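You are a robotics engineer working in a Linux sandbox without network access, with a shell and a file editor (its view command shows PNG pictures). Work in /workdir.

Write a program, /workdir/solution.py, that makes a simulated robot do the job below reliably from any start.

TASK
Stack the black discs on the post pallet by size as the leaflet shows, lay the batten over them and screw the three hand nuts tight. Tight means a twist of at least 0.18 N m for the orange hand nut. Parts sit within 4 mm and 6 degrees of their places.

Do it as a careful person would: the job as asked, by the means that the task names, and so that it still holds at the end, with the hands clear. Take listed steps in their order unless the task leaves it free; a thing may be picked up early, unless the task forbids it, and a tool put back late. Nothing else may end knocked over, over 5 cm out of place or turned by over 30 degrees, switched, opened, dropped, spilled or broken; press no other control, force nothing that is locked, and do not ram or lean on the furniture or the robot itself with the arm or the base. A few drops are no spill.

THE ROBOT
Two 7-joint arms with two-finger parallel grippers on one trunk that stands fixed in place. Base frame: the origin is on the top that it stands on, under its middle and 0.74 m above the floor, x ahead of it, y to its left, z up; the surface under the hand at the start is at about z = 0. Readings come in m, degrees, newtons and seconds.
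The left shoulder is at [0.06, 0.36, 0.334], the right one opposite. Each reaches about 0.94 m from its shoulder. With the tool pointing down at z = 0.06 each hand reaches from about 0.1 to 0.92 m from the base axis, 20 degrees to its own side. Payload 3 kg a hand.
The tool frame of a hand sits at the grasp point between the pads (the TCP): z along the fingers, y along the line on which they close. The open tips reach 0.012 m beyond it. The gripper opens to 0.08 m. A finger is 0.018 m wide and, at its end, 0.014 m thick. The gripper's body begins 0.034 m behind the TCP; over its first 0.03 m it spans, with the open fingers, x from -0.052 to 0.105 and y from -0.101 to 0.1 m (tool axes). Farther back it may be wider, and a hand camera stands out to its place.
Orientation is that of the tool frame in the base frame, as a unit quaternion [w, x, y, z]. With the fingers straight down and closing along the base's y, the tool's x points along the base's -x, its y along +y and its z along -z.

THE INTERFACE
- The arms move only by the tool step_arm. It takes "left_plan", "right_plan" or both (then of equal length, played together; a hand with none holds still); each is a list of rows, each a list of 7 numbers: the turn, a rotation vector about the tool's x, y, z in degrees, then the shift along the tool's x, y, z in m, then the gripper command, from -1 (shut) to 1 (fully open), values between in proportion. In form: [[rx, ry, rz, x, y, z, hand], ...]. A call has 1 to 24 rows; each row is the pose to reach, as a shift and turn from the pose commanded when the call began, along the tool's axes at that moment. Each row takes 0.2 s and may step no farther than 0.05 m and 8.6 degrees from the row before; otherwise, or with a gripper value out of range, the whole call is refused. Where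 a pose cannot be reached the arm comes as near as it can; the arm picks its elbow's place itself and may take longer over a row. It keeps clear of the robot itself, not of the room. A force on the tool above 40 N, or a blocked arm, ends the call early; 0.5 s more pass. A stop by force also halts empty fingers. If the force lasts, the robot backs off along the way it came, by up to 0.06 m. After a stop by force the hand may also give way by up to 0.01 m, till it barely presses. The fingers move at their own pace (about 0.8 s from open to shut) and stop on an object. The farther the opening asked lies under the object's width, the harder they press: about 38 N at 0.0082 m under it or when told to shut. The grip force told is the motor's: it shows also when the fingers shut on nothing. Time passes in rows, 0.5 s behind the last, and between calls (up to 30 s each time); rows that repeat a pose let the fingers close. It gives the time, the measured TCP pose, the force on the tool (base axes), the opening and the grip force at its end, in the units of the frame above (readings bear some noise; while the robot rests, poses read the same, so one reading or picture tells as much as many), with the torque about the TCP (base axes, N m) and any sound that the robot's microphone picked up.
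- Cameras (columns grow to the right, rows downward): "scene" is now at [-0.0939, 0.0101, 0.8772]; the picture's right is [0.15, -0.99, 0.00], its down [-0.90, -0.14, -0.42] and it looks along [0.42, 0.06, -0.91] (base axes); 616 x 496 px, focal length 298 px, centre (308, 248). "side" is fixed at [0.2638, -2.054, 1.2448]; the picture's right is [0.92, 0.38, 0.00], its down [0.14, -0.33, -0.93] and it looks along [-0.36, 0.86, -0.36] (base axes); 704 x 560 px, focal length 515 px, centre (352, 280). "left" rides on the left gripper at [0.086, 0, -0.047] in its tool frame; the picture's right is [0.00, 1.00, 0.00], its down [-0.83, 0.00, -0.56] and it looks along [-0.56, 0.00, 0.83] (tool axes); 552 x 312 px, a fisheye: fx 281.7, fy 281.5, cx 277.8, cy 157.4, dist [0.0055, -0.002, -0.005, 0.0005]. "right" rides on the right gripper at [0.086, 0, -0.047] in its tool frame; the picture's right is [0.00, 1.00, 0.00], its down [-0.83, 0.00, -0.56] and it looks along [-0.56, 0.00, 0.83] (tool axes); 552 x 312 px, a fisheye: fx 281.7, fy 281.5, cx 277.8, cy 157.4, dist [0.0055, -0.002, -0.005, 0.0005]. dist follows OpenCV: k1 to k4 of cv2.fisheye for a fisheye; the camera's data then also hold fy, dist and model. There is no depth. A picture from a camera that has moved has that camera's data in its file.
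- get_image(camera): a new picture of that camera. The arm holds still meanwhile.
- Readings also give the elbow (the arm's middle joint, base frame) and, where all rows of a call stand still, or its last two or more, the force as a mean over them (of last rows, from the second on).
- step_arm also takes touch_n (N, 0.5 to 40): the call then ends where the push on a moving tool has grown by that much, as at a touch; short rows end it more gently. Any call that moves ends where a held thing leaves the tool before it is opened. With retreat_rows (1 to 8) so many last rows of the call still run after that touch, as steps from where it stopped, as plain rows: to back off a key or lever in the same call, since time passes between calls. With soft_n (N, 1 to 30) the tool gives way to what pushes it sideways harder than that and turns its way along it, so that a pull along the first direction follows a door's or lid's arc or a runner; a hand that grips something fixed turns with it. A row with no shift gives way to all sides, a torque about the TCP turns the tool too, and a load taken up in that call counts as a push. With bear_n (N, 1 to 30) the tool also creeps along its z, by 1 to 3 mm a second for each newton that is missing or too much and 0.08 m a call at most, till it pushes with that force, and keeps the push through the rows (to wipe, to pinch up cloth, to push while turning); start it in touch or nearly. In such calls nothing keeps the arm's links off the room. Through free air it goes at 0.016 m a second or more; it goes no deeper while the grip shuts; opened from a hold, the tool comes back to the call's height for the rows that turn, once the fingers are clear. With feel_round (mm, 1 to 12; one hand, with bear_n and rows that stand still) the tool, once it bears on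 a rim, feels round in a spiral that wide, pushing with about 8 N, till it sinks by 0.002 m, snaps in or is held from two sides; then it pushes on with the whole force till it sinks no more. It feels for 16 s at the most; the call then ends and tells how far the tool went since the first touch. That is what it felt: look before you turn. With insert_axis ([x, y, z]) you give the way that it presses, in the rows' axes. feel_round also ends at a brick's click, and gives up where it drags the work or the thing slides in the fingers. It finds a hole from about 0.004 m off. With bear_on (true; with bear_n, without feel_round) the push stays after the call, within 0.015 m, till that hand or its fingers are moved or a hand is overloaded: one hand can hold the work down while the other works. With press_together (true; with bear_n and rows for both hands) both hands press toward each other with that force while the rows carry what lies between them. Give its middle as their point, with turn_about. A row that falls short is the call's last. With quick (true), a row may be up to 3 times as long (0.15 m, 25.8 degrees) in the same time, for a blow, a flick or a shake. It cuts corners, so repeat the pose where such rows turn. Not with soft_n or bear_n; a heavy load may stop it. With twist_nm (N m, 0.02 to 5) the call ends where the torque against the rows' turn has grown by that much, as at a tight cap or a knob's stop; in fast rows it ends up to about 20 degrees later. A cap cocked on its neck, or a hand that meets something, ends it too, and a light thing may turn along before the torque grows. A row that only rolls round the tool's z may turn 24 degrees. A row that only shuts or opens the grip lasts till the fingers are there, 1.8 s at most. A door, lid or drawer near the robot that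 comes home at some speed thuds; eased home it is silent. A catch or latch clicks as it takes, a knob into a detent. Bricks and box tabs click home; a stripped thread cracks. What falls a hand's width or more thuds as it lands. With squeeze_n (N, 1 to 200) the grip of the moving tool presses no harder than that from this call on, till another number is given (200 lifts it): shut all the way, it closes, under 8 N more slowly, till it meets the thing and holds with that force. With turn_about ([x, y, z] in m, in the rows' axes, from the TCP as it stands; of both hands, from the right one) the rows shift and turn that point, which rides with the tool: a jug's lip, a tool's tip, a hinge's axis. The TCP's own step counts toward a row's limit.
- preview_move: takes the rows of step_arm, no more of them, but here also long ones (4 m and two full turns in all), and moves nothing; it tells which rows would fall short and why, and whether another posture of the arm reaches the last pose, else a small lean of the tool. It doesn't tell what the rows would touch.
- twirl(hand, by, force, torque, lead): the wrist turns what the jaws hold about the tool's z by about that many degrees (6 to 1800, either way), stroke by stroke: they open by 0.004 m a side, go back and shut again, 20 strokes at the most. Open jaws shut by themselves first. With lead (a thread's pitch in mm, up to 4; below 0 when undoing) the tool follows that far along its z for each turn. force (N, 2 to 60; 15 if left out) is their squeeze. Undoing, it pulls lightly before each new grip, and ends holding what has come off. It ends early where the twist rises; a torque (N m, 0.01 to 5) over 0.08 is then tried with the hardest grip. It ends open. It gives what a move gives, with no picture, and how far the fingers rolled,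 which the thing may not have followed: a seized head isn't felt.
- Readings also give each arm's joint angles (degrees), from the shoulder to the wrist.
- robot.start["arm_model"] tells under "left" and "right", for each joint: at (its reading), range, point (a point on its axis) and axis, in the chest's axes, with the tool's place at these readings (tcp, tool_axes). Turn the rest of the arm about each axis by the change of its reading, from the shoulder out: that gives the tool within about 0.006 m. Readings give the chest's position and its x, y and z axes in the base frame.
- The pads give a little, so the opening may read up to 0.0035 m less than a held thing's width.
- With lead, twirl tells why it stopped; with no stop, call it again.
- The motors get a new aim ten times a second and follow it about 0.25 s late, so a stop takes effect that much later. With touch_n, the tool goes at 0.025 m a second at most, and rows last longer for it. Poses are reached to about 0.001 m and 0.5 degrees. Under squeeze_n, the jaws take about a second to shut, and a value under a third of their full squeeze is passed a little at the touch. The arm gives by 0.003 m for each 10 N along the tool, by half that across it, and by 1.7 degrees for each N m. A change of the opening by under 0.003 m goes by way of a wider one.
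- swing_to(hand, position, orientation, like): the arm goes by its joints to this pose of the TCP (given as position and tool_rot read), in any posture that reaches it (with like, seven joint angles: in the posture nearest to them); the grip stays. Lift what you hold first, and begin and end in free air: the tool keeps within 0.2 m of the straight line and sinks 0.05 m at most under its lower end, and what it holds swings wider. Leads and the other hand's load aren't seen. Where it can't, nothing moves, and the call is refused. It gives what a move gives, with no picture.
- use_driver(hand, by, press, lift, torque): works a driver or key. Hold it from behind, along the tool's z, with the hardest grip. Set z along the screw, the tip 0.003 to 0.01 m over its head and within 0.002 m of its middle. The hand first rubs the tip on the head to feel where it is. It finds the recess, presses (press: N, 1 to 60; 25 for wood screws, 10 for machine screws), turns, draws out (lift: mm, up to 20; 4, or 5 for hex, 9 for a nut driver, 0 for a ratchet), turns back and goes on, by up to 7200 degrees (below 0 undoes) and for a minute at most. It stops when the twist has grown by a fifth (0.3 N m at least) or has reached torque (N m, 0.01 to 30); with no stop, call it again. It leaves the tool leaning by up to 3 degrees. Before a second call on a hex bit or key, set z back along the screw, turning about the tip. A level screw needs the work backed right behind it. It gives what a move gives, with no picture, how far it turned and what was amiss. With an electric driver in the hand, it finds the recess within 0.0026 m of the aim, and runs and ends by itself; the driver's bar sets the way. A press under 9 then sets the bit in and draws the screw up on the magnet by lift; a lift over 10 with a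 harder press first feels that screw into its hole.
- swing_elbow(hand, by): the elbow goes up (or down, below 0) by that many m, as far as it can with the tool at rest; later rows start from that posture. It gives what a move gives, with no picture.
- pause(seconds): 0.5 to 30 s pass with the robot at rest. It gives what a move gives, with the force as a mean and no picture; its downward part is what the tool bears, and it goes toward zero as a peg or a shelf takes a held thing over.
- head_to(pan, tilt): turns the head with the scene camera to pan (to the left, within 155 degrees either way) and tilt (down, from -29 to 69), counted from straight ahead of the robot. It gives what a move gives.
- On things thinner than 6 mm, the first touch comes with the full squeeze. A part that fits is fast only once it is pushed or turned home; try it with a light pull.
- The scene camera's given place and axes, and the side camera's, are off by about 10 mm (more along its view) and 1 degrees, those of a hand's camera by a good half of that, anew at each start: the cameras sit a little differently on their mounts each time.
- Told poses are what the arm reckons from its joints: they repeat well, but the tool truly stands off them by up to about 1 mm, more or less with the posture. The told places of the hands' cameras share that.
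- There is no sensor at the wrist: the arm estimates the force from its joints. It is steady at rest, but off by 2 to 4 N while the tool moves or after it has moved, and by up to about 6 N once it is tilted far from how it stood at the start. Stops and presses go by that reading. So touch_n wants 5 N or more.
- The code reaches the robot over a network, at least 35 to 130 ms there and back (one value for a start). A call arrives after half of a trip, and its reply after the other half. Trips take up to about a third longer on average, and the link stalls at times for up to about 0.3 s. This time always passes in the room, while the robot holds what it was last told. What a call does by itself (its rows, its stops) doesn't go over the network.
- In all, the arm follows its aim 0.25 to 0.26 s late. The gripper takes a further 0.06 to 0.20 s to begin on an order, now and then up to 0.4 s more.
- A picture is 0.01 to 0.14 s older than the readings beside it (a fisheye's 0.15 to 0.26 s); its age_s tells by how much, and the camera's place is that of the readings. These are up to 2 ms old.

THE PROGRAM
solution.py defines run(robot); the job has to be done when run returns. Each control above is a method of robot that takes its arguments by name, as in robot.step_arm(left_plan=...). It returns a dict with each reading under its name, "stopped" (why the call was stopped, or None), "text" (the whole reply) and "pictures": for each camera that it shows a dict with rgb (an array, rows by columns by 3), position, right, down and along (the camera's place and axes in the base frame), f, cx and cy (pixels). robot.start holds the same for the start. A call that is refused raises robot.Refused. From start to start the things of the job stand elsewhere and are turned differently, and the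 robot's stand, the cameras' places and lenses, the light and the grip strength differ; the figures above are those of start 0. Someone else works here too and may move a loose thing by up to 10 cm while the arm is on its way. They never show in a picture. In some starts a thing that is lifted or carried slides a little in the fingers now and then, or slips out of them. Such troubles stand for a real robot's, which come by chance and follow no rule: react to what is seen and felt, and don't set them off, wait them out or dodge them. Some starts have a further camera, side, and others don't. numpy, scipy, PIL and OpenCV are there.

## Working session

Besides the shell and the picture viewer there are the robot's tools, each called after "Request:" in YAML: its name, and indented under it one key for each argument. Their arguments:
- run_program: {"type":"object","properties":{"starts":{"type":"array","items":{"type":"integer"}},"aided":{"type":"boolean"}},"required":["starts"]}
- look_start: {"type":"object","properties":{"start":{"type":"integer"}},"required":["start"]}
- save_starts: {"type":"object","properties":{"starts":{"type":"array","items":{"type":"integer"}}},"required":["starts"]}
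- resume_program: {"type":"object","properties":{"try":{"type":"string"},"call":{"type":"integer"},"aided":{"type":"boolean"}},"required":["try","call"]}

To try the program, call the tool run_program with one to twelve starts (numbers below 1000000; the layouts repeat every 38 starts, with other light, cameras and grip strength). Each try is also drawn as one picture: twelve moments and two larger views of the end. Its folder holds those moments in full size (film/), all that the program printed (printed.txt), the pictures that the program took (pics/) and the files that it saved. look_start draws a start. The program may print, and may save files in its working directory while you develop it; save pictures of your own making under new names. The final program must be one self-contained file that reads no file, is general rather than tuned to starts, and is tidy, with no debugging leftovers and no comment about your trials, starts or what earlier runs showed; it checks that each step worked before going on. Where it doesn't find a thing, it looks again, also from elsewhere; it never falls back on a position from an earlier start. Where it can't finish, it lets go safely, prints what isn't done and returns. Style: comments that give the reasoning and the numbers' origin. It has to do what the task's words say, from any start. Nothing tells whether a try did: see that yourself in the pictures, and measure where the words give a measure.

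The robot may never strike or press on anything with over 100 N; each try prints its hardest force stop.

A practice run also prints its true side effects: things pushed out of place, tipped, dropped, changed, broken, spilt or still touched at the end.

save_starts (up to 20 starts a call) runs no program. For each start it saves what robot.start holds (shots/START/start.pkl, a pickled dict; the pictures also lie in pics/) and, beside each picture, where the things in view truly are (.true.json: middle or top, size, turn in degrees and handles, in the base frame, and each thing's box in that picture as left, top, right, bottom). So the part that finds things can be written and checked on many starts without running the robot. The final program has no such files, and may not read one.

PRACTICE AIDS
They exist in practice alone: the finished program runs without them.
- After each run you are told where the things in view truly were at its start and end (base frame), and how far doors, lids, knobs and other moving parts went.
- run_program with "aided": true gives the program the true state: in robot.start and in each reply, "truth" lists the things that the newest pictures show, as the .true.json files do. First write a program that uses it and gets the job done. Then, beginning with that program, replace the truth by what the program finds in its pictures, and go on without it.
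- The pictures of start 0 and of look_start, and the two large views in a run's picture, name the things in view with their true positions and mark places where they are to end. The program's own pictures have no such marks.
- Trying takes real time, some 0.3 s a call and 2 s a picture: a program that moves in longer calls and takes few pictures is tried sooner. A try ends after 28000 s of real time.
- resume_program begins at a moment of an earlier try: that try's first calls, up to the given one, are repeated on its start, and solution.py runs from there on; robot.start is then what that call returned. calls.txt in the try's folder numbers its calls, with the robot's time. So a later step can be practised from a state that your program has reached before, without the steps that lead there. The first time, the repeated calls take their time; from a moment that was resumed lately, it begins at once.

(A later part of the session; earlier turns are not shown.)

```bash
cd /workdir && cat build.sh && wc -l src/*.py && cat src/a_head.py src/b_arm.py
```

```text
#!/bin/bash
# usage: build.sh [extra dev file ...]
cd /workdir; cat src/[a-z]_*.py > main.py; cat main.py "$@" > solution.py; python3 -m pyflakes main.py 2>/dev/null; python3 -c "import ast;ast.parse(open('solution.py').read())"
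  106 src/a_head.py
  165 src/b_arm.py
  272 src/c_motion.py
   93 src/d_shot.py
  143 src/e_pallet.py
  215 src/f_parts.py
  110 src/f_stray.py
  193 src/g_table.py
  503 src/h_job.py
   15 src/i_run.py
 1815 total
"""Load the post pallet: 3 large, 4 medium and 5 small discs, the batten, three hand nuts.

Everything is found with the two hand cameras, whose mounts are first calibrated on the pallet.
Lengths are in metres and in the base frame; angles are in degrees unless a comment says otherwise.
"""
from dataclasses import dataclass, replace
from itertools import product

import cv2
import numpy as np
from numpy.linalg import norm
from scipy.optimize import least_squares
from scipy.spatial.transform import Rotation

HANDS = ('left', 'right')
SIDE = {'left': 1, 'right': -1}
OTHER = {'left': 'right', 'right': 'left'}
UP = np.array([0.0, 0.0, 1.0])

# The parts as they measure: (diameter or width, height), and how many of each the leaflet asks for.
SIZE = {'large': (0.060, 0.020), 'medium': (0.050, 0.015), 'small': (0.040, 0.012),
        'nut': (0.031, 0.016), 'batten': (0.036, 0.012)}
COUNT = {'large': 3, 'medium': 4, 'small': 5, 'batten': 1, 'nut': 3}
DISCS = ('large', 'medium', 'small')        # the leaflet's order, which is also that of the posts
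BATTEN_LENGTH = 0.250

# The pallet, in its own frame: x runs from the post for large discs to that for small ones.
DECK_SIZE = (0.300, 0.140)
DECK_Z = 0.034
POST_X = (-0.095, 0.0, 0.095)
POST_RADIUS = 0.004
POST_TOP = 0.124
STACK_TOP = 0.094                           # every full stack is 0.060 high

# The leaflet is a folded card that stands like a tent: length, depth at the foot, height.
LEAFLET_SIZE = (0.420, 0.193, 0.265)


def rot(axis, angle):
    """Rotation matrices about a coordinate axis; the angle (radians) may be an array."""
    angle = np.asarray(angle, float)
    R = np.zeros(angle.shape + (3, 3))
    i, j = (axis + 1) % 3, (axis + 2) % 3
    R[..., axis, axis] = 1
    R[..., i, i] = R[..., j, j] = np.cos(angle)
    R[..., j, i] = np.sin(angle)
    R[..., i, j] = -np.sin(angle)
    return R


def turn(yaw):
    return rot(2, np.radians(yaw))


def down(yaw, tilt=0.0):
    """Tool pointing down. At yaw 0 its camera is on the robot's side; tilt leans the fingers toward
    the camera's side, so that the camera looks more steeply down."""
    return turn(yaw) @ np.diag([-1.0, 1.0, -1.0]) @ rot(1, np.radians(tilt))


def yaw_of(R):
    return np.degrees(np.arctan2(-R[0, 1], R[1, 1]))


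def tilt_of(R):
    return np.degrees(np.arctan2(R[2, 0], -R[2, 2]))


def wrap(angle, period=360.0):
    return (angle + period / 2) % period - period / 2


def at(xy, z):
    return np.array([xy[0], xy[1], z], float)


@dataclass(eq=False)
class Thing:
    """Its kind, the middle of its underside, the direction of its length, and how far it has tumbled that way."""
    kind: str
    xy: np.ndarray
    yaw: float = 0.0
    z: float = 0.0
    lean: float = 0.0

    def axes(self):
        return turn(self.yaw) @ rot(1, np.radians(self.lean)) if self.lean else turn(self.yaw)

    def to_base(self, points):
        return np.asarray(points, float) @ self.axes().T + at(self.xy, self.z)

    def to_own(self, points):
        return (np.asarray(points, float) - at(self.xy, self.z)) @ self.axes()

    def middle(self):
        return self.to_base(SIZE[self.kind][1] / 2 * UP)

    def carrying(self, thing):
        """A thing that is given in this one's frame, in the base frame."""
        x, y, z = self.to_base(at(thing.xy, thing.z))
        return Thing(thing.kind, np.array([x, y]), thing.yaw + self.yaw, z)

    def seeing(self, thing):
        """A thing that is given in the base frame, in this one's frame."""
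        x, y, z = self.to_own(at(thing.xy, thing.z))
        return Thing(thing.kind, np.array([x, y]), thing.yaw - self.yaw, z)


# ---------------------------------------------------------------------------------------------
# The arms' geometry, to choose postures and to keep off the room (the robot does not see to that)
# ---------------------------------------------------------------------------------------------

# From robot.start["arm_model"]: with all joints at zero, the joints turn about z, y, z, y, z, y, z.
JOINT_RANGE = np.radians([[-164, 164], [-99, 99], [-164, 164], [6, 174], [-164, 164], [-33, 179],
                          [-209, 119]])
UPPER_ARM = np.array([0.0825, 0.0, 0.316])          # shoulder to elbow
FOREARM = np.array([-0.0825, 0.0, 0.384])           # elbow to wrist
WRIST_TO_TCP = np.array([-0.088, 0.0, 0.207])


def shoulder(hand):
    return np.array([0.06, 0.36 * SIDE[hand], 0.334])


def joint_signs(hand):
    """The readings of the two arms are mirror images of each other."""
    return np.array([-SIDE[hand], 1] * 3 + [-SIDE[hand]])


def link_frames(hand, q):
    """Origin and axes of the seven links for joint angles q (radians, one posture a row)."""
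    angles = np.asarray(q) * joint_signs(hand)
    axes, R = [], np.eye(3)
    for i in range(7):
        R = R @ rot(1 if i % 2 else 2, angles[..., i])
        axes.append(R)
    start = shoulder(hand) + np.zeros(angles.shape[:-1] + (3,))
    elbow = start + axes[2] @ UPPER_ARM
    wrist = elbow + axes[3] @ FOREARM
    tcp = wrist + axes[5] @ WRIST_TO_TCP
    return list(zip([start, start, start, elbow, wrist, wrist, tcp], axes))


def plain_posture(hand, P, R):
    """The joint angles (radians) for a tool pose with the elbow straight up and the forearm hardly rolled, or None.

    Each angle of the last joint fixes the wrist's place, and that fixes the shoulder and the elbow."""
    a7 = np.radians(np.arange(-205, 116)) * joint_signs(hand)[6]
    R6 = R @ rot(2, -a7)
    reach = P - R6 @ WRIST_TO_TCP - shoulder(hand)
    upper, fore = norm(UPPER_ARM), norm(FOREARM)
    cosine = ((reach ** 2).sum(1) - upper ** 2 - fore ** 2) / (2 * upper * fore)
    a4 = np.arccos(cosine.clip(-1, 1)) + np.arctan2(UPPER_ARM[0], UPPER_ARM[2]) - np.arctan2(FOREARM[0], FOREARM[2])
    in2 = UPPER_ARM + rot(1, a4) @ FOREARM
    a1 = np.arctan2(reach[:, 1], reach[:, 0])
    a2 = np.arctan2(norm(reach[:, :2], axis=1), reach[:, 2]) - np.arctan2(in2[:, 0], in2[:, 2])
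    # The two joints that remain must make up this turn, which they can only where its entry [2, 1] is nil.
    rest = rot(1, -a2 - a4) @ rot(2, -a1) @ R6
    a5, a6 = np.arctan2(-rest[:, 0, 1], rest[:, 1, 1]), np.arctan2(-rest[:, 2, 0], rest[:, 2, 2])
    q = np.stack([a1, a2, 0 * a1, a4, a5, a6, a7], 1) * joint_signs(hand)
    beyond = (abs(cosine) >= 1) | (abs(a5) > 1.0) | ((q < JOINT_RANGE[:, 0]) | (q > JOINT_RANGE[:, 1])).any(1)
    miss = abs(rest[:, 2, 1]) + beyond
    return q[miss.argmin()] if miss.min() < 0.012 else None


def beads(*rods):
    """Rows of (x, y, z, radius): balls strung along rods, each given as (from, to, radius)."""
    rows = []
    for a, b, radius in rods:
        count = int(np.ceil(norm(np.subtract(b, a)) / (0.8 * radius))) + 1
        rows += [(*centre, radius) for centre in np.linspace(a, b, count)]
    return np.array(rows)


# The outlines of the links, each in its own frame, as the cameras show them.
ARM_FOOT = beads(((0, 0, -0.32), (0, 0, -0.29), 0.071), ((0, 0, -0.26), (0, 0, -0.19), 0.062),
                 ((-0.09, -0.04, -0.30), (-0.09, 0.04, -0.30), 0.065))
LINKS = [beads(((0, 0, -0.17), (0, -0.03, -0.10), 0.058), ((0, -0.03, -0.10), (0, -0.07, 0), 0.058)),
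         beads(((0, 0, 0), (0, 0.07, 0), 0.058), ((0, 0.07, 0), (0, 0, 0.19), 0.058)),
         beads(((0, 0, 0.21), (0.0825, 0.055, 0.316), 0.058)),
         beads(((0, 0, 0), (0, -0.055, 0), 0.058), ((0, -0.055, 0), (-0.0825, 0, 0.12), 0.058)),
         beads(((0, 0, -0.24), (0, 0.01, -0.19), 0.057), ((0, 0.06, -0.16), (0, 0.085, -0.04), 0.036),
               ((0, 0.04, 0), (0, 0.08, 0), 0.05)),
         beads(((0, 0, 0), (-0.088, 0, -0.03), 0.052), ((-0.088, 0, 0.02), (-0.088, 0, 0.07), 0.047))]
HAND_BODY = beads(((0, -0.08, -0.055), (0, 0.08, -0.055), 0.023), ((0, -0.08, -0.085), (0, 0.08, -0.085), 0.025),
                  ((0.087, 0, -0.057), (0.087, 0, -0.057), 0.02), ((0.04, 0, -0.075), (0.065, 0, -0.065), 0.012),
                  ((-0.037, 0, -0.052), (-0.037, 0, -0.068), 0.018), ((0.05, 0.05, -0.13), (0.05, 0.05, -0.13), 0.028))
TRUNK = beads(((0, 0, 0.005), (0, 0, 0.035), 0.052), ((0, 0, 0.12), (-0.1, 0, 0.85), 0.022),     # foot and pole
              *[((-0.08, y, 0.09), (0.055, y, 0.09), 0.017) for y in (-0.012, 0.012)])             # their bracket


def fingers(opening):
    """Balls for the two fingers; these are 0.018 wide, 0.014 thick at the end and thicker behind."""
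    return np.array([(x, side * (opening / 2 + y), z, radius) for side in (1, -1) for x, y, z, radius in
                     ((-0.004, 0.007, 0.005, 0.007), (0.004, 0.007, 0.005, 0.007), (0, 0.013, -0.02, 0.014))])


def placed(balls, origin, axes):
    """Balls given in a frame (or in an array of frames), in the base frame."""
    centres = np.asarray(origin)[..., None, :] + balls[:, :3] @ np.swapaxes(axes, -1, -2)
    return np.concatenate([centres, np.broadcast_to(balls[:, 3:], centres.shape[:-1] + (1,))], -1)


def part_balls(part, P=np.zeros(3), R=np.eye(3)):
    """Balls that fill a part, in the base frame or in that of a tool at P, R."""
    width, height = SIZE[part.kind]
    if part.kind == 'batten':
        end = BATTEN_LENGTH / 2 - 0.005
        balls = beads(*[((-end, y, height / 2), (end, y, height / 2), 0.008) for y in (-0.011, 0.011)])
    else:
        balls = np.array([(*turn(angle)[:2, 0] * (width - height) / 2, height / 2, height / 2) for angle in range(0, 360, 30)])
    return np.column_stack([(part.to_base(balls[:, :3]) - P) @ R, balls[:, 3]])


def gap(a, b):
    """The least distance between two sets of balls."""
    apart = norm(a[..., :, None, :3] - b[..., None, :, :3], axis=-1)
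    return (apart - a[..., :, None, 3] - b[..., None, :, 3]).min((-1, -2))


def arm_balls(hand, q):
    return [placed(balls, *frame) for balls, frame in zip(LINKS + [HAND_BODY], link_frames(hand, q))]


def robot_gap(hand, q, other_q):
    """How much room an arm in the postures q has to its own column, the trunk and the other arm.

    The robot itself halts an arm about 0.03 from its column and 0.035 from the other arm."""
    links = arm_balls(hand, q)
    inner, outer, moving = (np.concatenate(some, -2) for some in (links[:2], links[4:], links[2:]))
    other = OTHER[hand]
    other_arm = np.concatenate([placed(ARM_FOOT, shoulder(other), np.eye(3))] + arm_balls(other, other_q))
    return np.min([gap(outer, placed(ARM_FOOT, shoulder(hand), np.eye(3))) - 0.025, gap(outer, inner) - 0.025,
                   gap(moving, other_arm) - 0.03, gap(moving, TRUNK)], 0)


def slab_distance(sideways, above):
    """Distance from an upright body, given how far a point lies beside it and above it."""
    return np.hypot(sideways.clip(0), above.clip(0)) + np.maximum(sideways, above).clip(None, 0)


def distance_from(thing, points):
    """How far points are from a thing on the table; below zero inside it."""
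    x, y, z = np.moveaxis(thing.to_own(points), -1, 0)
    if thing.kind == 'leaflet':
        length, depth, height = LEAFLET_SIZE
        off_face = (abs(y) * height + (z - height) * depth / 2) / np.hypot(height, depth / 2)
        return slab_distance(abs(x) - length / 2, np.maximum(off_face, z - height))
    if thing.kind == 'pallet':
        deck = slab_distance(slab_distance(abs(x) - DECK_SIZE[0] / 2, abs(y) - DECK_SIZE[1] / 2), z - DECK_Z)
        from_post = np.hypot(np.minimum(abs(x), abs(abs(x) - POST_X[2])), y)
        return np.minimum(deck, slab_distance(from_post - POST_RADIUS, z - POST_TOP))
    width, height = SIZE[thing.kind]
    if thing.kind == 'batten':
        return slab_distance(slab_distance(abs(x) - BATTEN_LENGTH / 2, abs(y) - width / 2), z - height)
    return slab_distance(np.hypot(x, y) - width / 2, np.maximum(z - height, -z) if thing.lean else z - height)


def wall_behind(things):
    """How near the wall may be: the leaflet stands before it, and till that is found the table's depth of 0.68 counts."""
    length, depth, _ = LEAFLET_SIZE
    return max((thing.xy[0] + abs(turn(thing.yaw)[0, :2]) @ (length, depth) / 2
                for thing in things if thing.kind == 'leaflet'), default=0.68)


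def room_gap(balls, things):
    """How far a set of balls stays from the wall and from the things."""
    distance = wall_behind(things) - balls[..., 0]
    for thing in things:
        distance = np.minimum(distance, distance_from(thing, balls[..., :3]))
    return (distance - balls[..., 3]).min(-1)
```

```bash
cd /workdir && cat src/c_motion.py
```

```text
# ---------------------------------------------------------------------------------------------
# Moving the arms
# ---------------------------------------------------------------------------------------------

# With the tool down and the elbow up, the elbow's stop keeps the TCP 0.30 from the shoulder's
# axis, and the arm is straight at 0.79.
PLAIN_REACH = (0.315, 0.765)
TWIST_RANGE = (-195, 105)                   # the last joint's range, less a margin
SWERVE = 25                                 # takes a hand between its column and the trunk out to the front
CARRY_Z = 0.16                              # fingers and load clear the posts from here up
SAFE_Z = 0.34                               # fingers and load clear the leaflet from here up
# Parked outward and back, an arm turns the narrow side of its shoulder to the other one. It reaches out
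# so far that its upper arm leans; upright, that would leave the shoulder free to turn.
PARK = {hand: (np.array([-0.39, 0.81 * SIDE[hand], 0.42]), down(135 * SIDE[hand])) for hand in HANDS}
PARKED = {hand: plain_posture(hand, *PARK[hand]) for hand in HANDS}
TOUCH_N = 7                                 # the force reading is off by up to 4 N while moving
GENTLY = 0.002                              # a row's length: 0.01 a second
NO_LOAD = np.zeros((0, 4))
FEET = np.concatenate([TRUNK] + [placed(ARM_FOOT, shoulder(hand), np.eye(3)) for hand in HANDS])


class Setback(Exception):
    """A step did not work out; it may be worth another try."""


def reach_of(hand, xy):
    """Distance and bearing of a place from the shoulder's axis."""
    x, y = (np.asarray(xy)[..., :2] - shoulder(hand)[:2]).T
    return np.hypot(x, y), np.degrees(np.arctan2(y, x))


def out_of_reach(hand, xy, margin=0.0):
    """How far a place lies outside the ring that the hand reaches in the plain posture."""
    reach = reach_of(hand, xy)[0]
    return np.maximum(PLAIN_REACH[0] + margin - reach, reach - PLAIN_REACH[1] + margin).clip(0)


def twist_of(hand, xy, yaw):
    """The last joint's angle in the plain posture."""
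    return wrap(SIDE[hand] * (yaw - reach_of(hand, xy)[1]) + 45) - 45


def can_twist(hand, xy, yaw):
    return TWIST_RANGE[0] < twist_of(hand, xy, yaw) < TWIST_RANGE[1]


def to_polar(hand, P, R):
    """A pose as (reach, bearing, z, twist, tilt): straight lines in these go round the arm's own
    column and never turn the last joint past its stops."""
    return np.array([*reach_of(hand, P), P[2], twist_of(hand, P, yaw_of(R)), tilt_of(R)])


def from_polar(hand, polar):
    reach, bearing, z, twist, tilt = polar
    return at(shoulder(hand) + reach * turn(bearing)[:, 0], z), down(bearing + SIDE[hand] * twist, tilt)


def angle_between(A, B):
    return np.degrees(Rotation.from_matrix(A.T @ B).magnitude())


def polar_line(hand, a, b, stride):
    """Poses from a to b, one for each row, starting and ending at half speed."""
    sweep = np.radians(abs(b[1] - a[1])) * max(a[0], b[0])
    length = norm([sweep, b[0] - a[0], b[2] - a[2]])
    angle = abs(b[1] - a[1] + SIDE[hand] * (b[3] - a[3])) + abs(b[4] - a[4])
    count = int(np.ceil(max(length / stride, angle / 8.0) - 0.02))
    shares = (np.arange(count) + 0.5) / max(count, 1)
    return [from_polar(hand, a + (b - a) * share) for share in (*shares, 1.0)] if count else []


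def legs_between(hand, corners, stride):
    return [polar_line(hand, a, b, stride) for a, b in zip(corners, corners[1:])]


def way_up(polar, height, swerve, nearest=PLAIN_REACH[0]):
    """The corners, in polar terms, of a way up to a height. Near its column an arm has little room to
    rise, so it first goes outward, and before that swerves to the front if the trunk is in the way."""
    corners = np.array([polar] * 4)
    if polar[0] < nearest:
        corners[1:, 1] -= np.sign(polar[1]) * swerve
        corners[2:, 0] = nearest
    corners[3, 2] = max(polar[2], height)
    return corners


def first_roomy(options, room_of, ample=0.02, least=0.007):
    """The first option with ample room, else the roomiest if that will do, else None."""
    best = None
    for option in options:
        room = room_of(option)
        if room >= ample:
            return option
        if room >= least:
            best, least = option, room
    return best


class Arms:
    """Moves the hands to poses in the base frame, round the things that it is told of."""

    def __init__(self, robot):
        self.robot = robot
        self.reading = robot.start
        self.aim = {hand: self.pose(hand) for hand in HANDS}       # rows count from this pose
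        self.jaws = {hand: 0.08 for hand in HANDS}                 # the opening asked for
        self.load = {hand: NO_LOAD for hand in HANDS}              # balls in the tool's frame

    def pose(self, hand):
        w, x, y, z = self.reading[hand + '_tool_rot']
        return np.array(self.reading[hand + '_position']), Rotation.from_quat([x, y, z, w]).as_matrix()

    def joints(self, hand):
        return np.radians(self.reading[hand + '_joint angles'])

    def opening(self, hand):
        return self.reading[hand + '_opening']

    def note(self, hand, reading, aim=None):
        """Keeps a reply. Returns whether the hand got to its aim; if not, it goes on from where it is."""
        def within(length, angle):
            P, R = self.pose(hand)
            return aim is not None and not reading['stopped'] and norm(P - aim[0]) < length and angle_between(R, aim[1]) < angle

        self.reading = reading
        if aim is not None and not reading['stopped'] and not within(0.0025, 1.5):
            self.reading = self.robot.pause(seconds=0.5)            # after fast rows the arm lags
        self.aim[hand] = aim if within(0.0025, 1.5) else self.pose(hand)
        return within(0.004, 2)

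    def follow(self, hand, poses, **options):
        """Plays poses as rows. Twenty rows of 8 degrees keep a call under half a turn."""
        for first in range(0, len(poses), 20):
            P0, R0 = self.aim[hand]
            rows = [[*Rotation.from_matrix(R0.T @ R).as_rotvec(degrees=True), *(R0.T @ (P - P0)),
                     self.jaws[hand] / 0.04 - 1] for P, R in poses[first:first + 20]]
            reading = self.robot.step_arm(**{hand + '_plan': np.array(rows).tolist()}, **options)
            if not self.note(hand, reading, poses[first + len(rows) - 1]):
                return False
        return True

    def straight(self, hand, P, R=None, stride=0.03, **options):
        P0, R0 = self.aim[hand]
        R = R0 if R is None else R
        count = max(1, int(np.ceil(max(norm(P - P0) / stride, angle_between(R0, R) / 8.0))))
        swing = Rotation.from_matrix(R0.T @ R).as_rotvec()
        return self.follow(hand, [(P0 + (P - P0) * share, R0 @ Rotation.from_rotvec(swing * share).as_matrix())
                                  for share in np.arange(1, count + 1) / count], **options)

    def rise(self, hand, z):
        P = self.aim[hand][0]
        return P[2] >= z or self.straight(hand, at(P, z))

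    def lower(self, hand, z, stride=0.004):
        """Straight down to a height, feeling for a touch. Returns whether the way was free.

        The stride sets the speed; where a touch is likely, GENTLY keeps its jolt near 20 N."""
        return self.straight(hand, at(self.aim[hand][0], z), stride=stride, touch_n=TOUCH_N)

    def settle(self, hand, xy):
        """Takes out a sideways miss. The joints stick, so it is no use going for less than 0.0006."""
        for _ in range(3):
            miss = at(xy - self.pose(hand)[0][:2], 0)
            if norm(miss) > 0.0006:
                self.straight(hand, self.aim[hand][0] + miss)

    def roll(self, hand, by, step, opening, sink=0.0, **options):
        """Sets the jaws, then turns the tool about its own z and sinks along it. Returns the angle turned."""
        P, R = self.aim[hand]
        count = int(np.ceil(abs(by) / step))
        shares = np.arange(0 if opening != self.jaws[hand] else 1, count + 1) / count
        self.jaws[hand] = opening
        rows = [[0.0, 0.0, by * share, 0.0, 0.0, sink * share, opening / 0.04 - 1] for share in shares]
        reading = self.robot.step_arm(**{hand + '_plan': np.array(rows).tolist()}, **options)
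        self.note(hand, reading, (P + sink * R[:, 2], R @ turn(by)))
        return by + wrap(yaw_of(R) - yaw_of(self.pose(hand)[1]) - by)

    def grip(self, hand, opening, **options):
        self.jaws[hand] = float(np.clip(opening, 0, 0.08))
        self.follow(hand, [self.aim[hand]], **options)

    def swing(self, hand, P, R):
        """Goes by the joints to a pose, in the plain posture. Returns whether it got there; None if the robot will not."""
        x, y, z, w = Rotation.from_matrix(R).as_quat().tolist()
        try:
            reading = self.robot.swing_to(hand=hand, position=P.tolist(), orientation=[w, x, y, z],
                                          like=np.degrees(plain_posture(hand, P, R)).tolist())
        except self.robot.Refused:
            return None
        return self.note(hand, reading, (P, R))

    def clearance(self, hand, q, things, opening=None):
        """How far the arm in the postures q, with its load, stays from the robot and from the things."""
        tool = link_frames(hand, q)[-1]
        tips = placed(np.concatenate([fingers(opening or self.jaws[hand] or self.opening(hand)), self.load[hand]]), *tool)
        links = np.concatenate(arm_balls(hand, q)[2:], -2)
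        # The fingers go where they are sent to within 0.002; the rest gets 0.005 more room.
        # The other arm is parked whenever this one works.
        return np.min([robot_gap(hand, q, PARKED[OTHER[hand]]), room_gap(links, things),
                       (links[..., 2] - links[..., 3]).min(-1) + 0.005,
                       room_gap(tips, things) + 0.005, gap(tips, FEET) + 0.005], 0)

    def path_clearance(self, hand, poses, things, opening=None):
        q = [plain_posture(hand, P, R) for P, R in poses]
        if any(posture is None for posture in q):
            return -1.0
        return self.clearance(hand, np.array(q), things, opening).min()

    def way_to(self, hand, P, R, things):
        """Three runs of poses that lead up, across and down to a pose in the plain posture, or None.

        The first choice is just over the posts, in case someone has shifted the pallet."""
        start, goal = to_polar(hand, *self.aim[hand]), to_polar(hand, P, R)
        stride = 0.03 if len(self.load[hand]) else 0.045

        def way_at(height, swerve, nearest, farthest):
            up, onto = way_up(start, height, swerve, nearest), way_up(goal, height, swerve, nearest)[::-1]
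            corners = np.array([*up, up[-1], onto[0], *onto])
            corners[4:6, 0] = corners[4:6, 0].clip(None, farthest)      # drawn in, it passes in front of the leaflet
            legs = legs_between(hand, corners, stride)
            return sum(legs[:4], []), legs[4], sum(legs[5:], [])

        ways = (way_at(height, swerve, nearest, farthest)
                for swerve, nearest in ((0, PLAIN_REACH[0]), (SWERVE, PLAIN_REACH[0]), (0, 0))
                for height in (CARRY_Z, 0.24, SAFE_Z, 0.10, 0.06) for farthest in (1, 0.42))
        ends = self.path_clearance(hand, [self.aim[hand], (P, R)], things)
        least = np.clip(ends - 0.001, 0.001, 0.006)
        return first_roomy(ways, lambda way: self.path_clearance(hand, sum(way, [(P, R)]), things),
                           np.clip(ends - 0.002, least, 0.03), least)

    def cross(self, hand, poses):
        """Goes along a line in polar terms. Over rows the robot would let the elbow drift, so the arm swings:
        in pieces that are so short that it keeps within 0.017 of the line."""
        (near, first), (far, last) = reach_of(hand, self.aim[hand][0]), reach_of(hand, poses[-1][0])
        for piece in np.array_split(np.arange(len(poses)), 1 + int(max(abs(last - first) / 80, abs(far - near) / 0.2))):
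            there = self.swing(hand, *poses[piece[-1]])
            if there is None:                # rows are let nearer to the robot itself than swings
                there = self.follow(hand, [poses[i] for i in piece])
            if not there:
                return False
        return True

    def go(self, hand, way):
        if way is None:
            raise Setback('no free way for the %s hand' % hand)
        up, across, onto = way
        if len(across) < 4 or min(across[0][0][2], across[-1][0][2]) < CARRY_Z - 0.001:     # low down, rows are truer
            there = self.follow(hand, up + across + onto)
        else:
            there = self.follow(hand, up) and self.cross(hand, across) and self.follow(hand, onto)
        if not there:
            raise Setback('the %s hand did not get through (%s)' % (hand, self.reading['stopped']))

    def travel(self, hand, P, R, things):
        way = self.way_to(hand, P, R, things)
        if way is None and not len(self.load[hand]):        # it may take one height to get out and another to get in
            self.go(hand, self.way_to(hand, *self.stage(hand), things))
            way = self.way_to(hand, P, R, things)
        self.go(hand, way)

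    def stage(self, hand):
        """A free pose high up ahead of the arm's column."""
        bearing = np.clip(SIDE[hand] * reach_of(hand, self.aim[hand][0])[1], -30, 60) * SIDE[hand]
        return from_polar(hand, (0.40, bearing, 0.30, -90, 0))

    def straighten(self, hand):
        """Brings an arm in free air back into the plain posture; over many rows its elbow drifts."""
        plain = plain_posture(hand, *self.aim[hand])
        if plain is not None and self.aim[hand][0][2] > 0.15 and abs(plain - self.joints(hand)).max() > 0.3:
            self.swing(hand, *self.aim[hand])
```

```bash
cd /workdir && cat src/h_job.py | head -270
```

```text
# ---------------------------------------------------------------------------------------------
# The job
# ---------------------------------------------------------------------------------------------

# The TCP's height over a part's underside: the tips, 0.012 longer, stay 0.004 off what is below.
GRIP_Z = {'large': 0.020, 'medium': 0.017, 'small': 0.016, 'batten': 0.016, 'nut': 0.016}
HOVER = 0.042                                # over the grip's height: for a close look, and over any loose part
BATTEN_GRIP = 0.025                          # gripped this far off its middle, the camera sees the middle hole
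LOWEST_Z = POST_TOP - 0.031                  # lower than this the palm, 0.034 behind the TCP, meets the posts
TILTS = (-25, 55)                            # how far a hand can lean just over the table
TRIES = 7                                    # for each step

# A nut slides down its post to the thread, and from there takes six turns to meet the batten.
PITCH = 0.00125
SEATED_Z = STACK_TOP + SIZE['batten'][1]
THREAD_Z = SEATED_Z + 6 * PITCH
NUT_OPENING = 0.042                          # open fingers go round the lobes with 0.005 to spare
# The wrist's torque reading wanders by as much as the 0.18 N m asked for, so the pads serve as a
# clutch: they slip round the lobes at 0.013 N m for each newton of squeeze.
SPINNING = (24, 15)                          # degrees a row and newtons; too light to drag the pallet round
TIGHTENING = (6, 30)                         # gives about 0.39 N m


def seats():
    """Where the parts belong, in the pallet's frame and in the leaflet's order."""
    discs = [Thing(kind, np.array([x, 0.0]), 0.0, DECK_Z + level * SIZE[kind][1])
             for kind, x in zip(DISCS, POST_X) for level in range(COUNT[kind])]
    nuts = [Thing('nut', np.array([x, 0.0]), 0.0, THREAD_Z) for x in POST_X]
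    return discs + [Thing('batten', np.zeros(2), 0.0, STACK_TOP)] + nuts


def name_of(seat):
    if seat.kind in DISCS:
        return '%s disc %d' % (seat.kind, round((seat.z - DECK_Z) / SIZE[seat.kind][1]) + 1)
    return 'the batten' if seat.kind == 'batten' else 'the nut on the %s post' % DISCS[POST_X.index(seat.xy[0])]


@dataclass(eq=False)
class Grasp:
    """A part, and the pose of the tool that grips it as it lies."""
    hand: str
    part: Thing
    P: np.ndarray
    R: np.ndarray
    width: float                             # of the part between the pads
    opening: float                           # of the fingers on their way down
    final: bool = False                      # whether the part can go on the pallet in this grasp

    def part_at(self, P, R):
        """The part's place when the tool has carried it to a pose."""
        x, y, z = P + R @ self.R.T @ (at(self.part.xy, self.part.z) - self.P)
        return Thing(self.part.kind, np.array([x, y]), self.part.yaw + yaw_of(R) - yaw_of(self.R), z)

    def back(self, height):
        """The place back along the fingers that is higher by so much."""
        return self.P + self.R[:, 2] * height / self.R[2, 2]

    def hover(self):
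        return self.back(HOVER), self.R

    def levelling(self):
        """The tool's tilt that lays the part most nearly flat, and the lean that then remains."""
        x, y, z = self.part.axes()[:, 2] @ turn(yaw_of(self.R))
        more = np.arange(TILTS[0], TILTS[1] + 1, 5) - tilt_of(self.R)
        upward = (rot(1, np.radians(more)) @ (x, y, z))[:, 2]
        leans = np.degrees(np.arccos((upward if self.part.kind == 'nut' else abs(upward)).clip(-1, 1)))
        best = (leans.clip(12) + 0.05 * abs(more)).argmin()          # a lean is not known more closely than that
        return tilt_of(self.R) + more[best], leans[best]

    def levelled(self):
        """The grasp as it will be when a part that had tumbled is set down."""
        tilt = self.levelling()[0]
        R = down(yaw_of(self.R), tilt)
        balls = placed(part_balls(self.part, self.P, self.R), at(self.P, 0), R)
        height = max((balls[:, 3] - balls[:, 2]).max(), least_height(tilt))
        return replace(self, part=Thing(self.part.kind, balls[:, :2].mean(0)), P=at(self.P, height), R=R)


def least_height(tilt):
    """How low the TCP may go over the table. Leaning far, the hand's body is lower than the tips; both keep 0.004 off."""
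    return max(0.018 if tilt else 0.016, 0.052 * np.sin(np.radians(tilt)) - 0.040 * np.cos(np.radians(tilt)) + 0.004)


def grasps_of(hand, part, tilt=0, offsets=None, play=(0.01, 0.01), step=15):
    """Ways to grip a part, at these offsets from its middle along the pads. The batten is gripped across.
    A round part is gripped from any side; if it leans, about across its level diameter; if on edge, also by its faces.

    play is the room between the part and each of the open fingers."""
    diameter, height = SIZE[part.kind]
    if part.kind == 'batten':
        sides = [(part.yaw + end, diameter) for end in (0, 180)]
    elif 20 < part.lean < 160:
        sides = [(part.yaw + end + more, diameter) for more in (0, 12, -12, 24, -24) for end in (0, 180)]
        sides += [(part.yaw + end, height) for end in (90, -90) if abs(part.lean - 90) < 15]
    else:
        sides = [(yaw, diameter) for yaw in np.arange(0, 360, step)]
    # A leaning finger reaches lowest with a corner, which is to meet the part's widest place.
    corner = max(0.012 * np.sin(np.radians(tilt)) - 0.009 * np.cos(np.radians(tilt)), 0.0)
    balls, P = part_balls(part), part.middle()
    P[2] = max((balls[:, 2] - balls[:, 3]).min() + max(GRIP_Z[part.kind], least_height(tilt)), P[2] + 0.003)
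    return [Grasp(hand, part, P + down(yaw) @ (-offset - corner, (play[0] - play[1]) / 2, 0), down(yaw, tilt), width, width + sum(play))
            for offset in offsets or (BATTEN_GRIP * (part.kind == 'batten'),) for yaw, width in sides if width + sum(play) < 0.0801]


class Job:
    def __init__(self, robot):
        self.robot = robot
        self.arms = Arms(robot)
        self.table = Table(robot, self.arms)
        self.held = None                     # the grasp, while a part is in a hand
        self.setbacks = 0                    # in the step under way
        self.threaded = None                 # the seat whose part was last felt going on its post
        self.dice = np.random.default_rng(0)

    # ---- Fetching ----

    def plain_grasp(self, grasps, least=0.007):
        """The first of these grasps that has room in the plain posture; after a setback, any of them."""
        def room_of(grasp):
            def along(poses):
                return self.arms.path_clearance(grasp.hand, poses, self.table.things(but=grasp.part), grasp.opening)

            room = along([(grasp.P, grasp.R), grasp.hover()])
            ways = (way_up(to_polar(grasp.hand, *grasp.hover()), CARRY_Z, swerve) for swerve in (0, SWERVE))
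            return room if room < 0 else min(room, max(along(sum(legs_between(grasp.hand, way, 0.04), [])) for way in ways))

        grasps = [grasp for grasp in grasps if can_twist(grasp.hand, grasp.P, yaw_of(grasp.R))]
        if self.setbacks > 1:
            self.dice.shuffle(grasps)
        return first_roomy(grasps, room_of, least=least)

    def final_grasp(self, parts, seat):
        """An upright grasp by a hand that reaches the seat too, with little to turn on the way."""
        grasps = []
        for hand in self.table.hands_for(seat):
            twist = twist_of(hand, self.table.pallet.xy, self.table.yaws_over(hand, seat)[0])
            own = [grasp for part in parts for grasp in grasps_of(hand, part) if not out_of_reach(hand, grasp.P)]
            grasps += sorted(own, key=lambda grasp: abs(twist_of(hand, grasp.P, yaw_of(grasp.R)) - twist))
        grasp = self.plain_grasp(grasps)
        return grasp and replace(grasp, final=True)

    def any_grasp(self, part):
        """A grasp that will do for shifting a part, leaning or with little play if need be.

        Leaning by 45 degrees a hand comes within 0.13 of its own column's axis, by 55 within 0.114."""
        hands = sorted(HANDS, key=lambda hand: reach_of(hand, part.xy)[0])
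        along = sorted(np.arange(-10, 11) / 100, key=abs) if part.kind == 'batten' else None
        # Each search is (tilts, offsets, play, step of the yaw, least room). The last is for a part that has fallen
        # among the stacks or by the leaflet; the pads, 0.018 wide, still cover its middle.
        searches = [(tilts, along, play, 15, 0.007) for play in ((0.01, 0.01), (0.004, 0.004), (0.004, 0.016), (0.016, 0.004))
                    for tilts in ((0, 15, -15, 30, TILTS[0]), (40, 45, 50, TILTS[1]))]
        searches.append((range(TILTS[0], TILTS[1], 10), along or (0, 0.007, -0.007), (0.004, 0.004), 7.5, 0.002))
        # Let go at a lean of up to 45 degrees, a disc lies down; a nut on its head takes two goes.
        # Where there is no room for such a grasp, the part is first taken to where there is.
        leans = (max(45, part.lean - 78), 180) if part.lean > 20 else (180,)
        for most, (tilts, *how, least) in product(leans, searches):
            grasps = [grasp for hand in hands for tilt in tilts for grasp in grasps_of(hand, part, tilt, *how)]
            if part.lean:
                grasps = sorted((grasp for grasp in grasps if grasp.levelling()[1] <= most),
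                                key=lambda grasp: grasp.levelling()[1] // 20)
            grasp = self.plain_grasp(grasps, least)
            if grasp:
                return grasp
        return None

    def choose_grasp(self, seat):
        """A grasp on a part that has fallen on the pallet or tumbled, else on one for this seat or,
        if all of those are hemmed in, on a neighbour that lies where a finger would go."""
        for part in self.table.loose:
            grasp = (part.z or part.lean) and self.any_grasp(part)
            if grasp:
                return grasp
        parts = [part for part in self.table.loose if part.kind == seat.kind]
        if not parts:
            raise Setback('no such part is to be seen')
        grasp = self.final_grasp([part for part in parts if not part.lean], seat)
        neighbours = [other for other in self.table.loose if other.kind != seat.kind and room_gap(part_balls(other), parts) < 0.03]
        for part in parts + neighbours:
            grasp = grasp or self.any_grasp(part)
        if grasp is None:
            raise Setback('there is no room to grip it')
        return grasp

    def holds(self, grasp):
        """The pads give by up to 0.0035, and a nut is 0.002 narrower between its lobes."""
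        return -0.006 < self.arms.opening(grasp.hand) - grasp.width < 0.003

    def look_closely(self, grasp):
        """Corrects a grasp by a look from its hover pose. Returns None for a nut that turns out to lie on its head."""
        table, known = self.table, grasp.part
        shot = table.shoot(grasp.hand)
        near = [thing for thing in table.things(but=known) if thing.kind in SIZE and distance_from(thing, grasp.P) < 0.06]
        sighting = sight_part(shot, known, shot.clear_of(bodies_of(near)))
        part = sighting.part
        # Less of the outline will do than in a search; it may merge with the dark under the deck.
        if not is_sound(sighting, 0.3, 0.5) or part.kind != known.kind or norm(part.xy - known.xy) > 0.012:
            table.loose.remove(known)
            table.doubted = known
            raise Setback('it is no longer where it was')
        if part.kind == 'nut' and grasp.final:
            part = right_way_up(shot, part)
        table.loose[table.loose.index(known)] = part
        R = turn(part.yaw - known.yaw if part.kind == 'batten' else 0) @ grasp.R
        P = at(part.xy, part.z) + R @ grasp.R.T @ (grasp.P - at(known.xy, known.z))
        return None if part.lean else replace(grasp, part=part, P=P, R=R)

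    def pick(self, grasp):
        """Grips a part and lifts it. One that has tumbled is known from many sides already; any other gets a close look."""
        arms, hand = self.arms, grasp.hand
        arms.jaws[hand] = min(grasp.opening, 0.08)
        self.table.move(hand, *grasp.hover())
        grasp = grasp if grasp.part.lean else self.look_closely(grasp)
        if grasp is None:
            return
        part = grasp.part
        # Quickly till the tips are 0.005 over the part, then by feel.
        if arms.straight(hand, grasp.back(min(part_balls(part)[:, 2:].sum(1).max() + 0.02 - grasp.P[2], HOVER)), grasp.R):
            arms.straight(hand, grasp.P, stride=0.004, touch_n=TOUCH_N)
        if norm(arms.pose(hand)[0] - grasp.P) > 0.005:
            raise Setback('the fingers met something on their way down')
        arms.grip(hand, 0, squeeze_n=200)
        P, R = arms.pose(hand)
        # The fingers have drawn the part to their middle, and the batten into line with them.
        across = R[:2, 1]
        part = replace(part, xy=part.xy + across * (across @ (P[:2] - part.xy)),
                       yaw=yaw_of(R) if part.kind == 'batten' else part.yaw)
        if not self.holds(grasp):
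            raise Setback('the fingers did not close on it')
        self.table.loose.remove(grasp.part)
        grasp = replace(grasp, part=part, P=P, R=R)
        self.held, arms.load[hand] = grasp.levelled() if part.lean else grasp, part_balls(part, P, R)
        if not (arms.straight(hand, grasp.back(HOVER)) and self.holds(grasp)):
            raise Setback('it slipped from the fingers')

    def free_spots(self, hands):
        """Poses for setting the held part down with room round it; near ones that these hands reach come first."""
        grasp, things = self.held, self.table.things()
        twist, tilt = to_polar(grasp.hand, *self.arms.aim[grasp.hand])[3], tilt_of(grasp.R)
        spots = grid((0.10, 0.60), self.table.span.clip(-0.6, 0.6), 0, 0.02).reshape(-1, 3)
        # Near one arm's column, that arm is too cramped and is in the way of the other; likewise at the trunk.
        short = np.max([PLAIN_REACH[0] + 0.03 - reach_of(hand, spots)[0] for hand in HANDS] + [0.2 - spots[:, 0]], 0)
        beyond = np.min([out_of_reach(hand, spots, 0.03) for hand in hands or HANDS], 0)
        cost = norm(spots[:, :2] - self.arms.aim[grasp.hand][0][:2], axis=1) + 10 * np.maximum(short, beyond)
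        options = []
        # The batten may fit in only if it is turned; a hand leans farthest with its camera toward its column.
        turns = (0, 30, -30, 60, -60, 90, -90) if grasp.part.kind == 'batten' else (0, -twist) if tilt > 20 else (0,)
        for more in turns:
            for spot, way in zip(spots, cost):
                P, R = from_polar(grasp.hand, (*reach_of(grasp.hand, spot), grasp.P[2] - grasp.part.z, twist + more, tilt))
                options.append((way + abs(more) / 1000, P, R))
        balls = np.array([placed(self.arms.load[grasp.hand], P, R) for _, P, R in options])
        rooms = room_gap(balls, things)
        return [options[i][1:] for i in np.argsort([way + 20 * max(0.035 - room, 0) for (way, _, _), room in zip(options, rooms)])
                if rooms[i] > 0.012 and norm(grasp.part_at(*options[i][1:]).xy - grasp.part.xy) > 0.03]

    def way_to_spot(self):
        """A way for the held part to just over a free spot, if possible one from where it can go on the pallet."""
        arms, grasp, things = self.arms, self.held, self.table.things()
        seat = next(seat for seat in seats() if seat.kind == grasp.part.kind)
        places, ways = [], []
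        for P, R in self.free_spots(self.table.hands_for(seat)):
            over = P + HOVER * UP
            if (len(ways) < 30 and all(norm(P - place) > 0.03 for place in places) and can_twist(grasp.hand, P, yaw_of(R))
                    and arms.path_clearance(grasp.hand, [(P, R), (over, R)], things) > 0.008):
                way = arms.way_to(grasp.hand, over, R, things)
                if way and self.final_grasp([grasp.part_at(P, R)], seat):
                    return way
                places.append(P)
```

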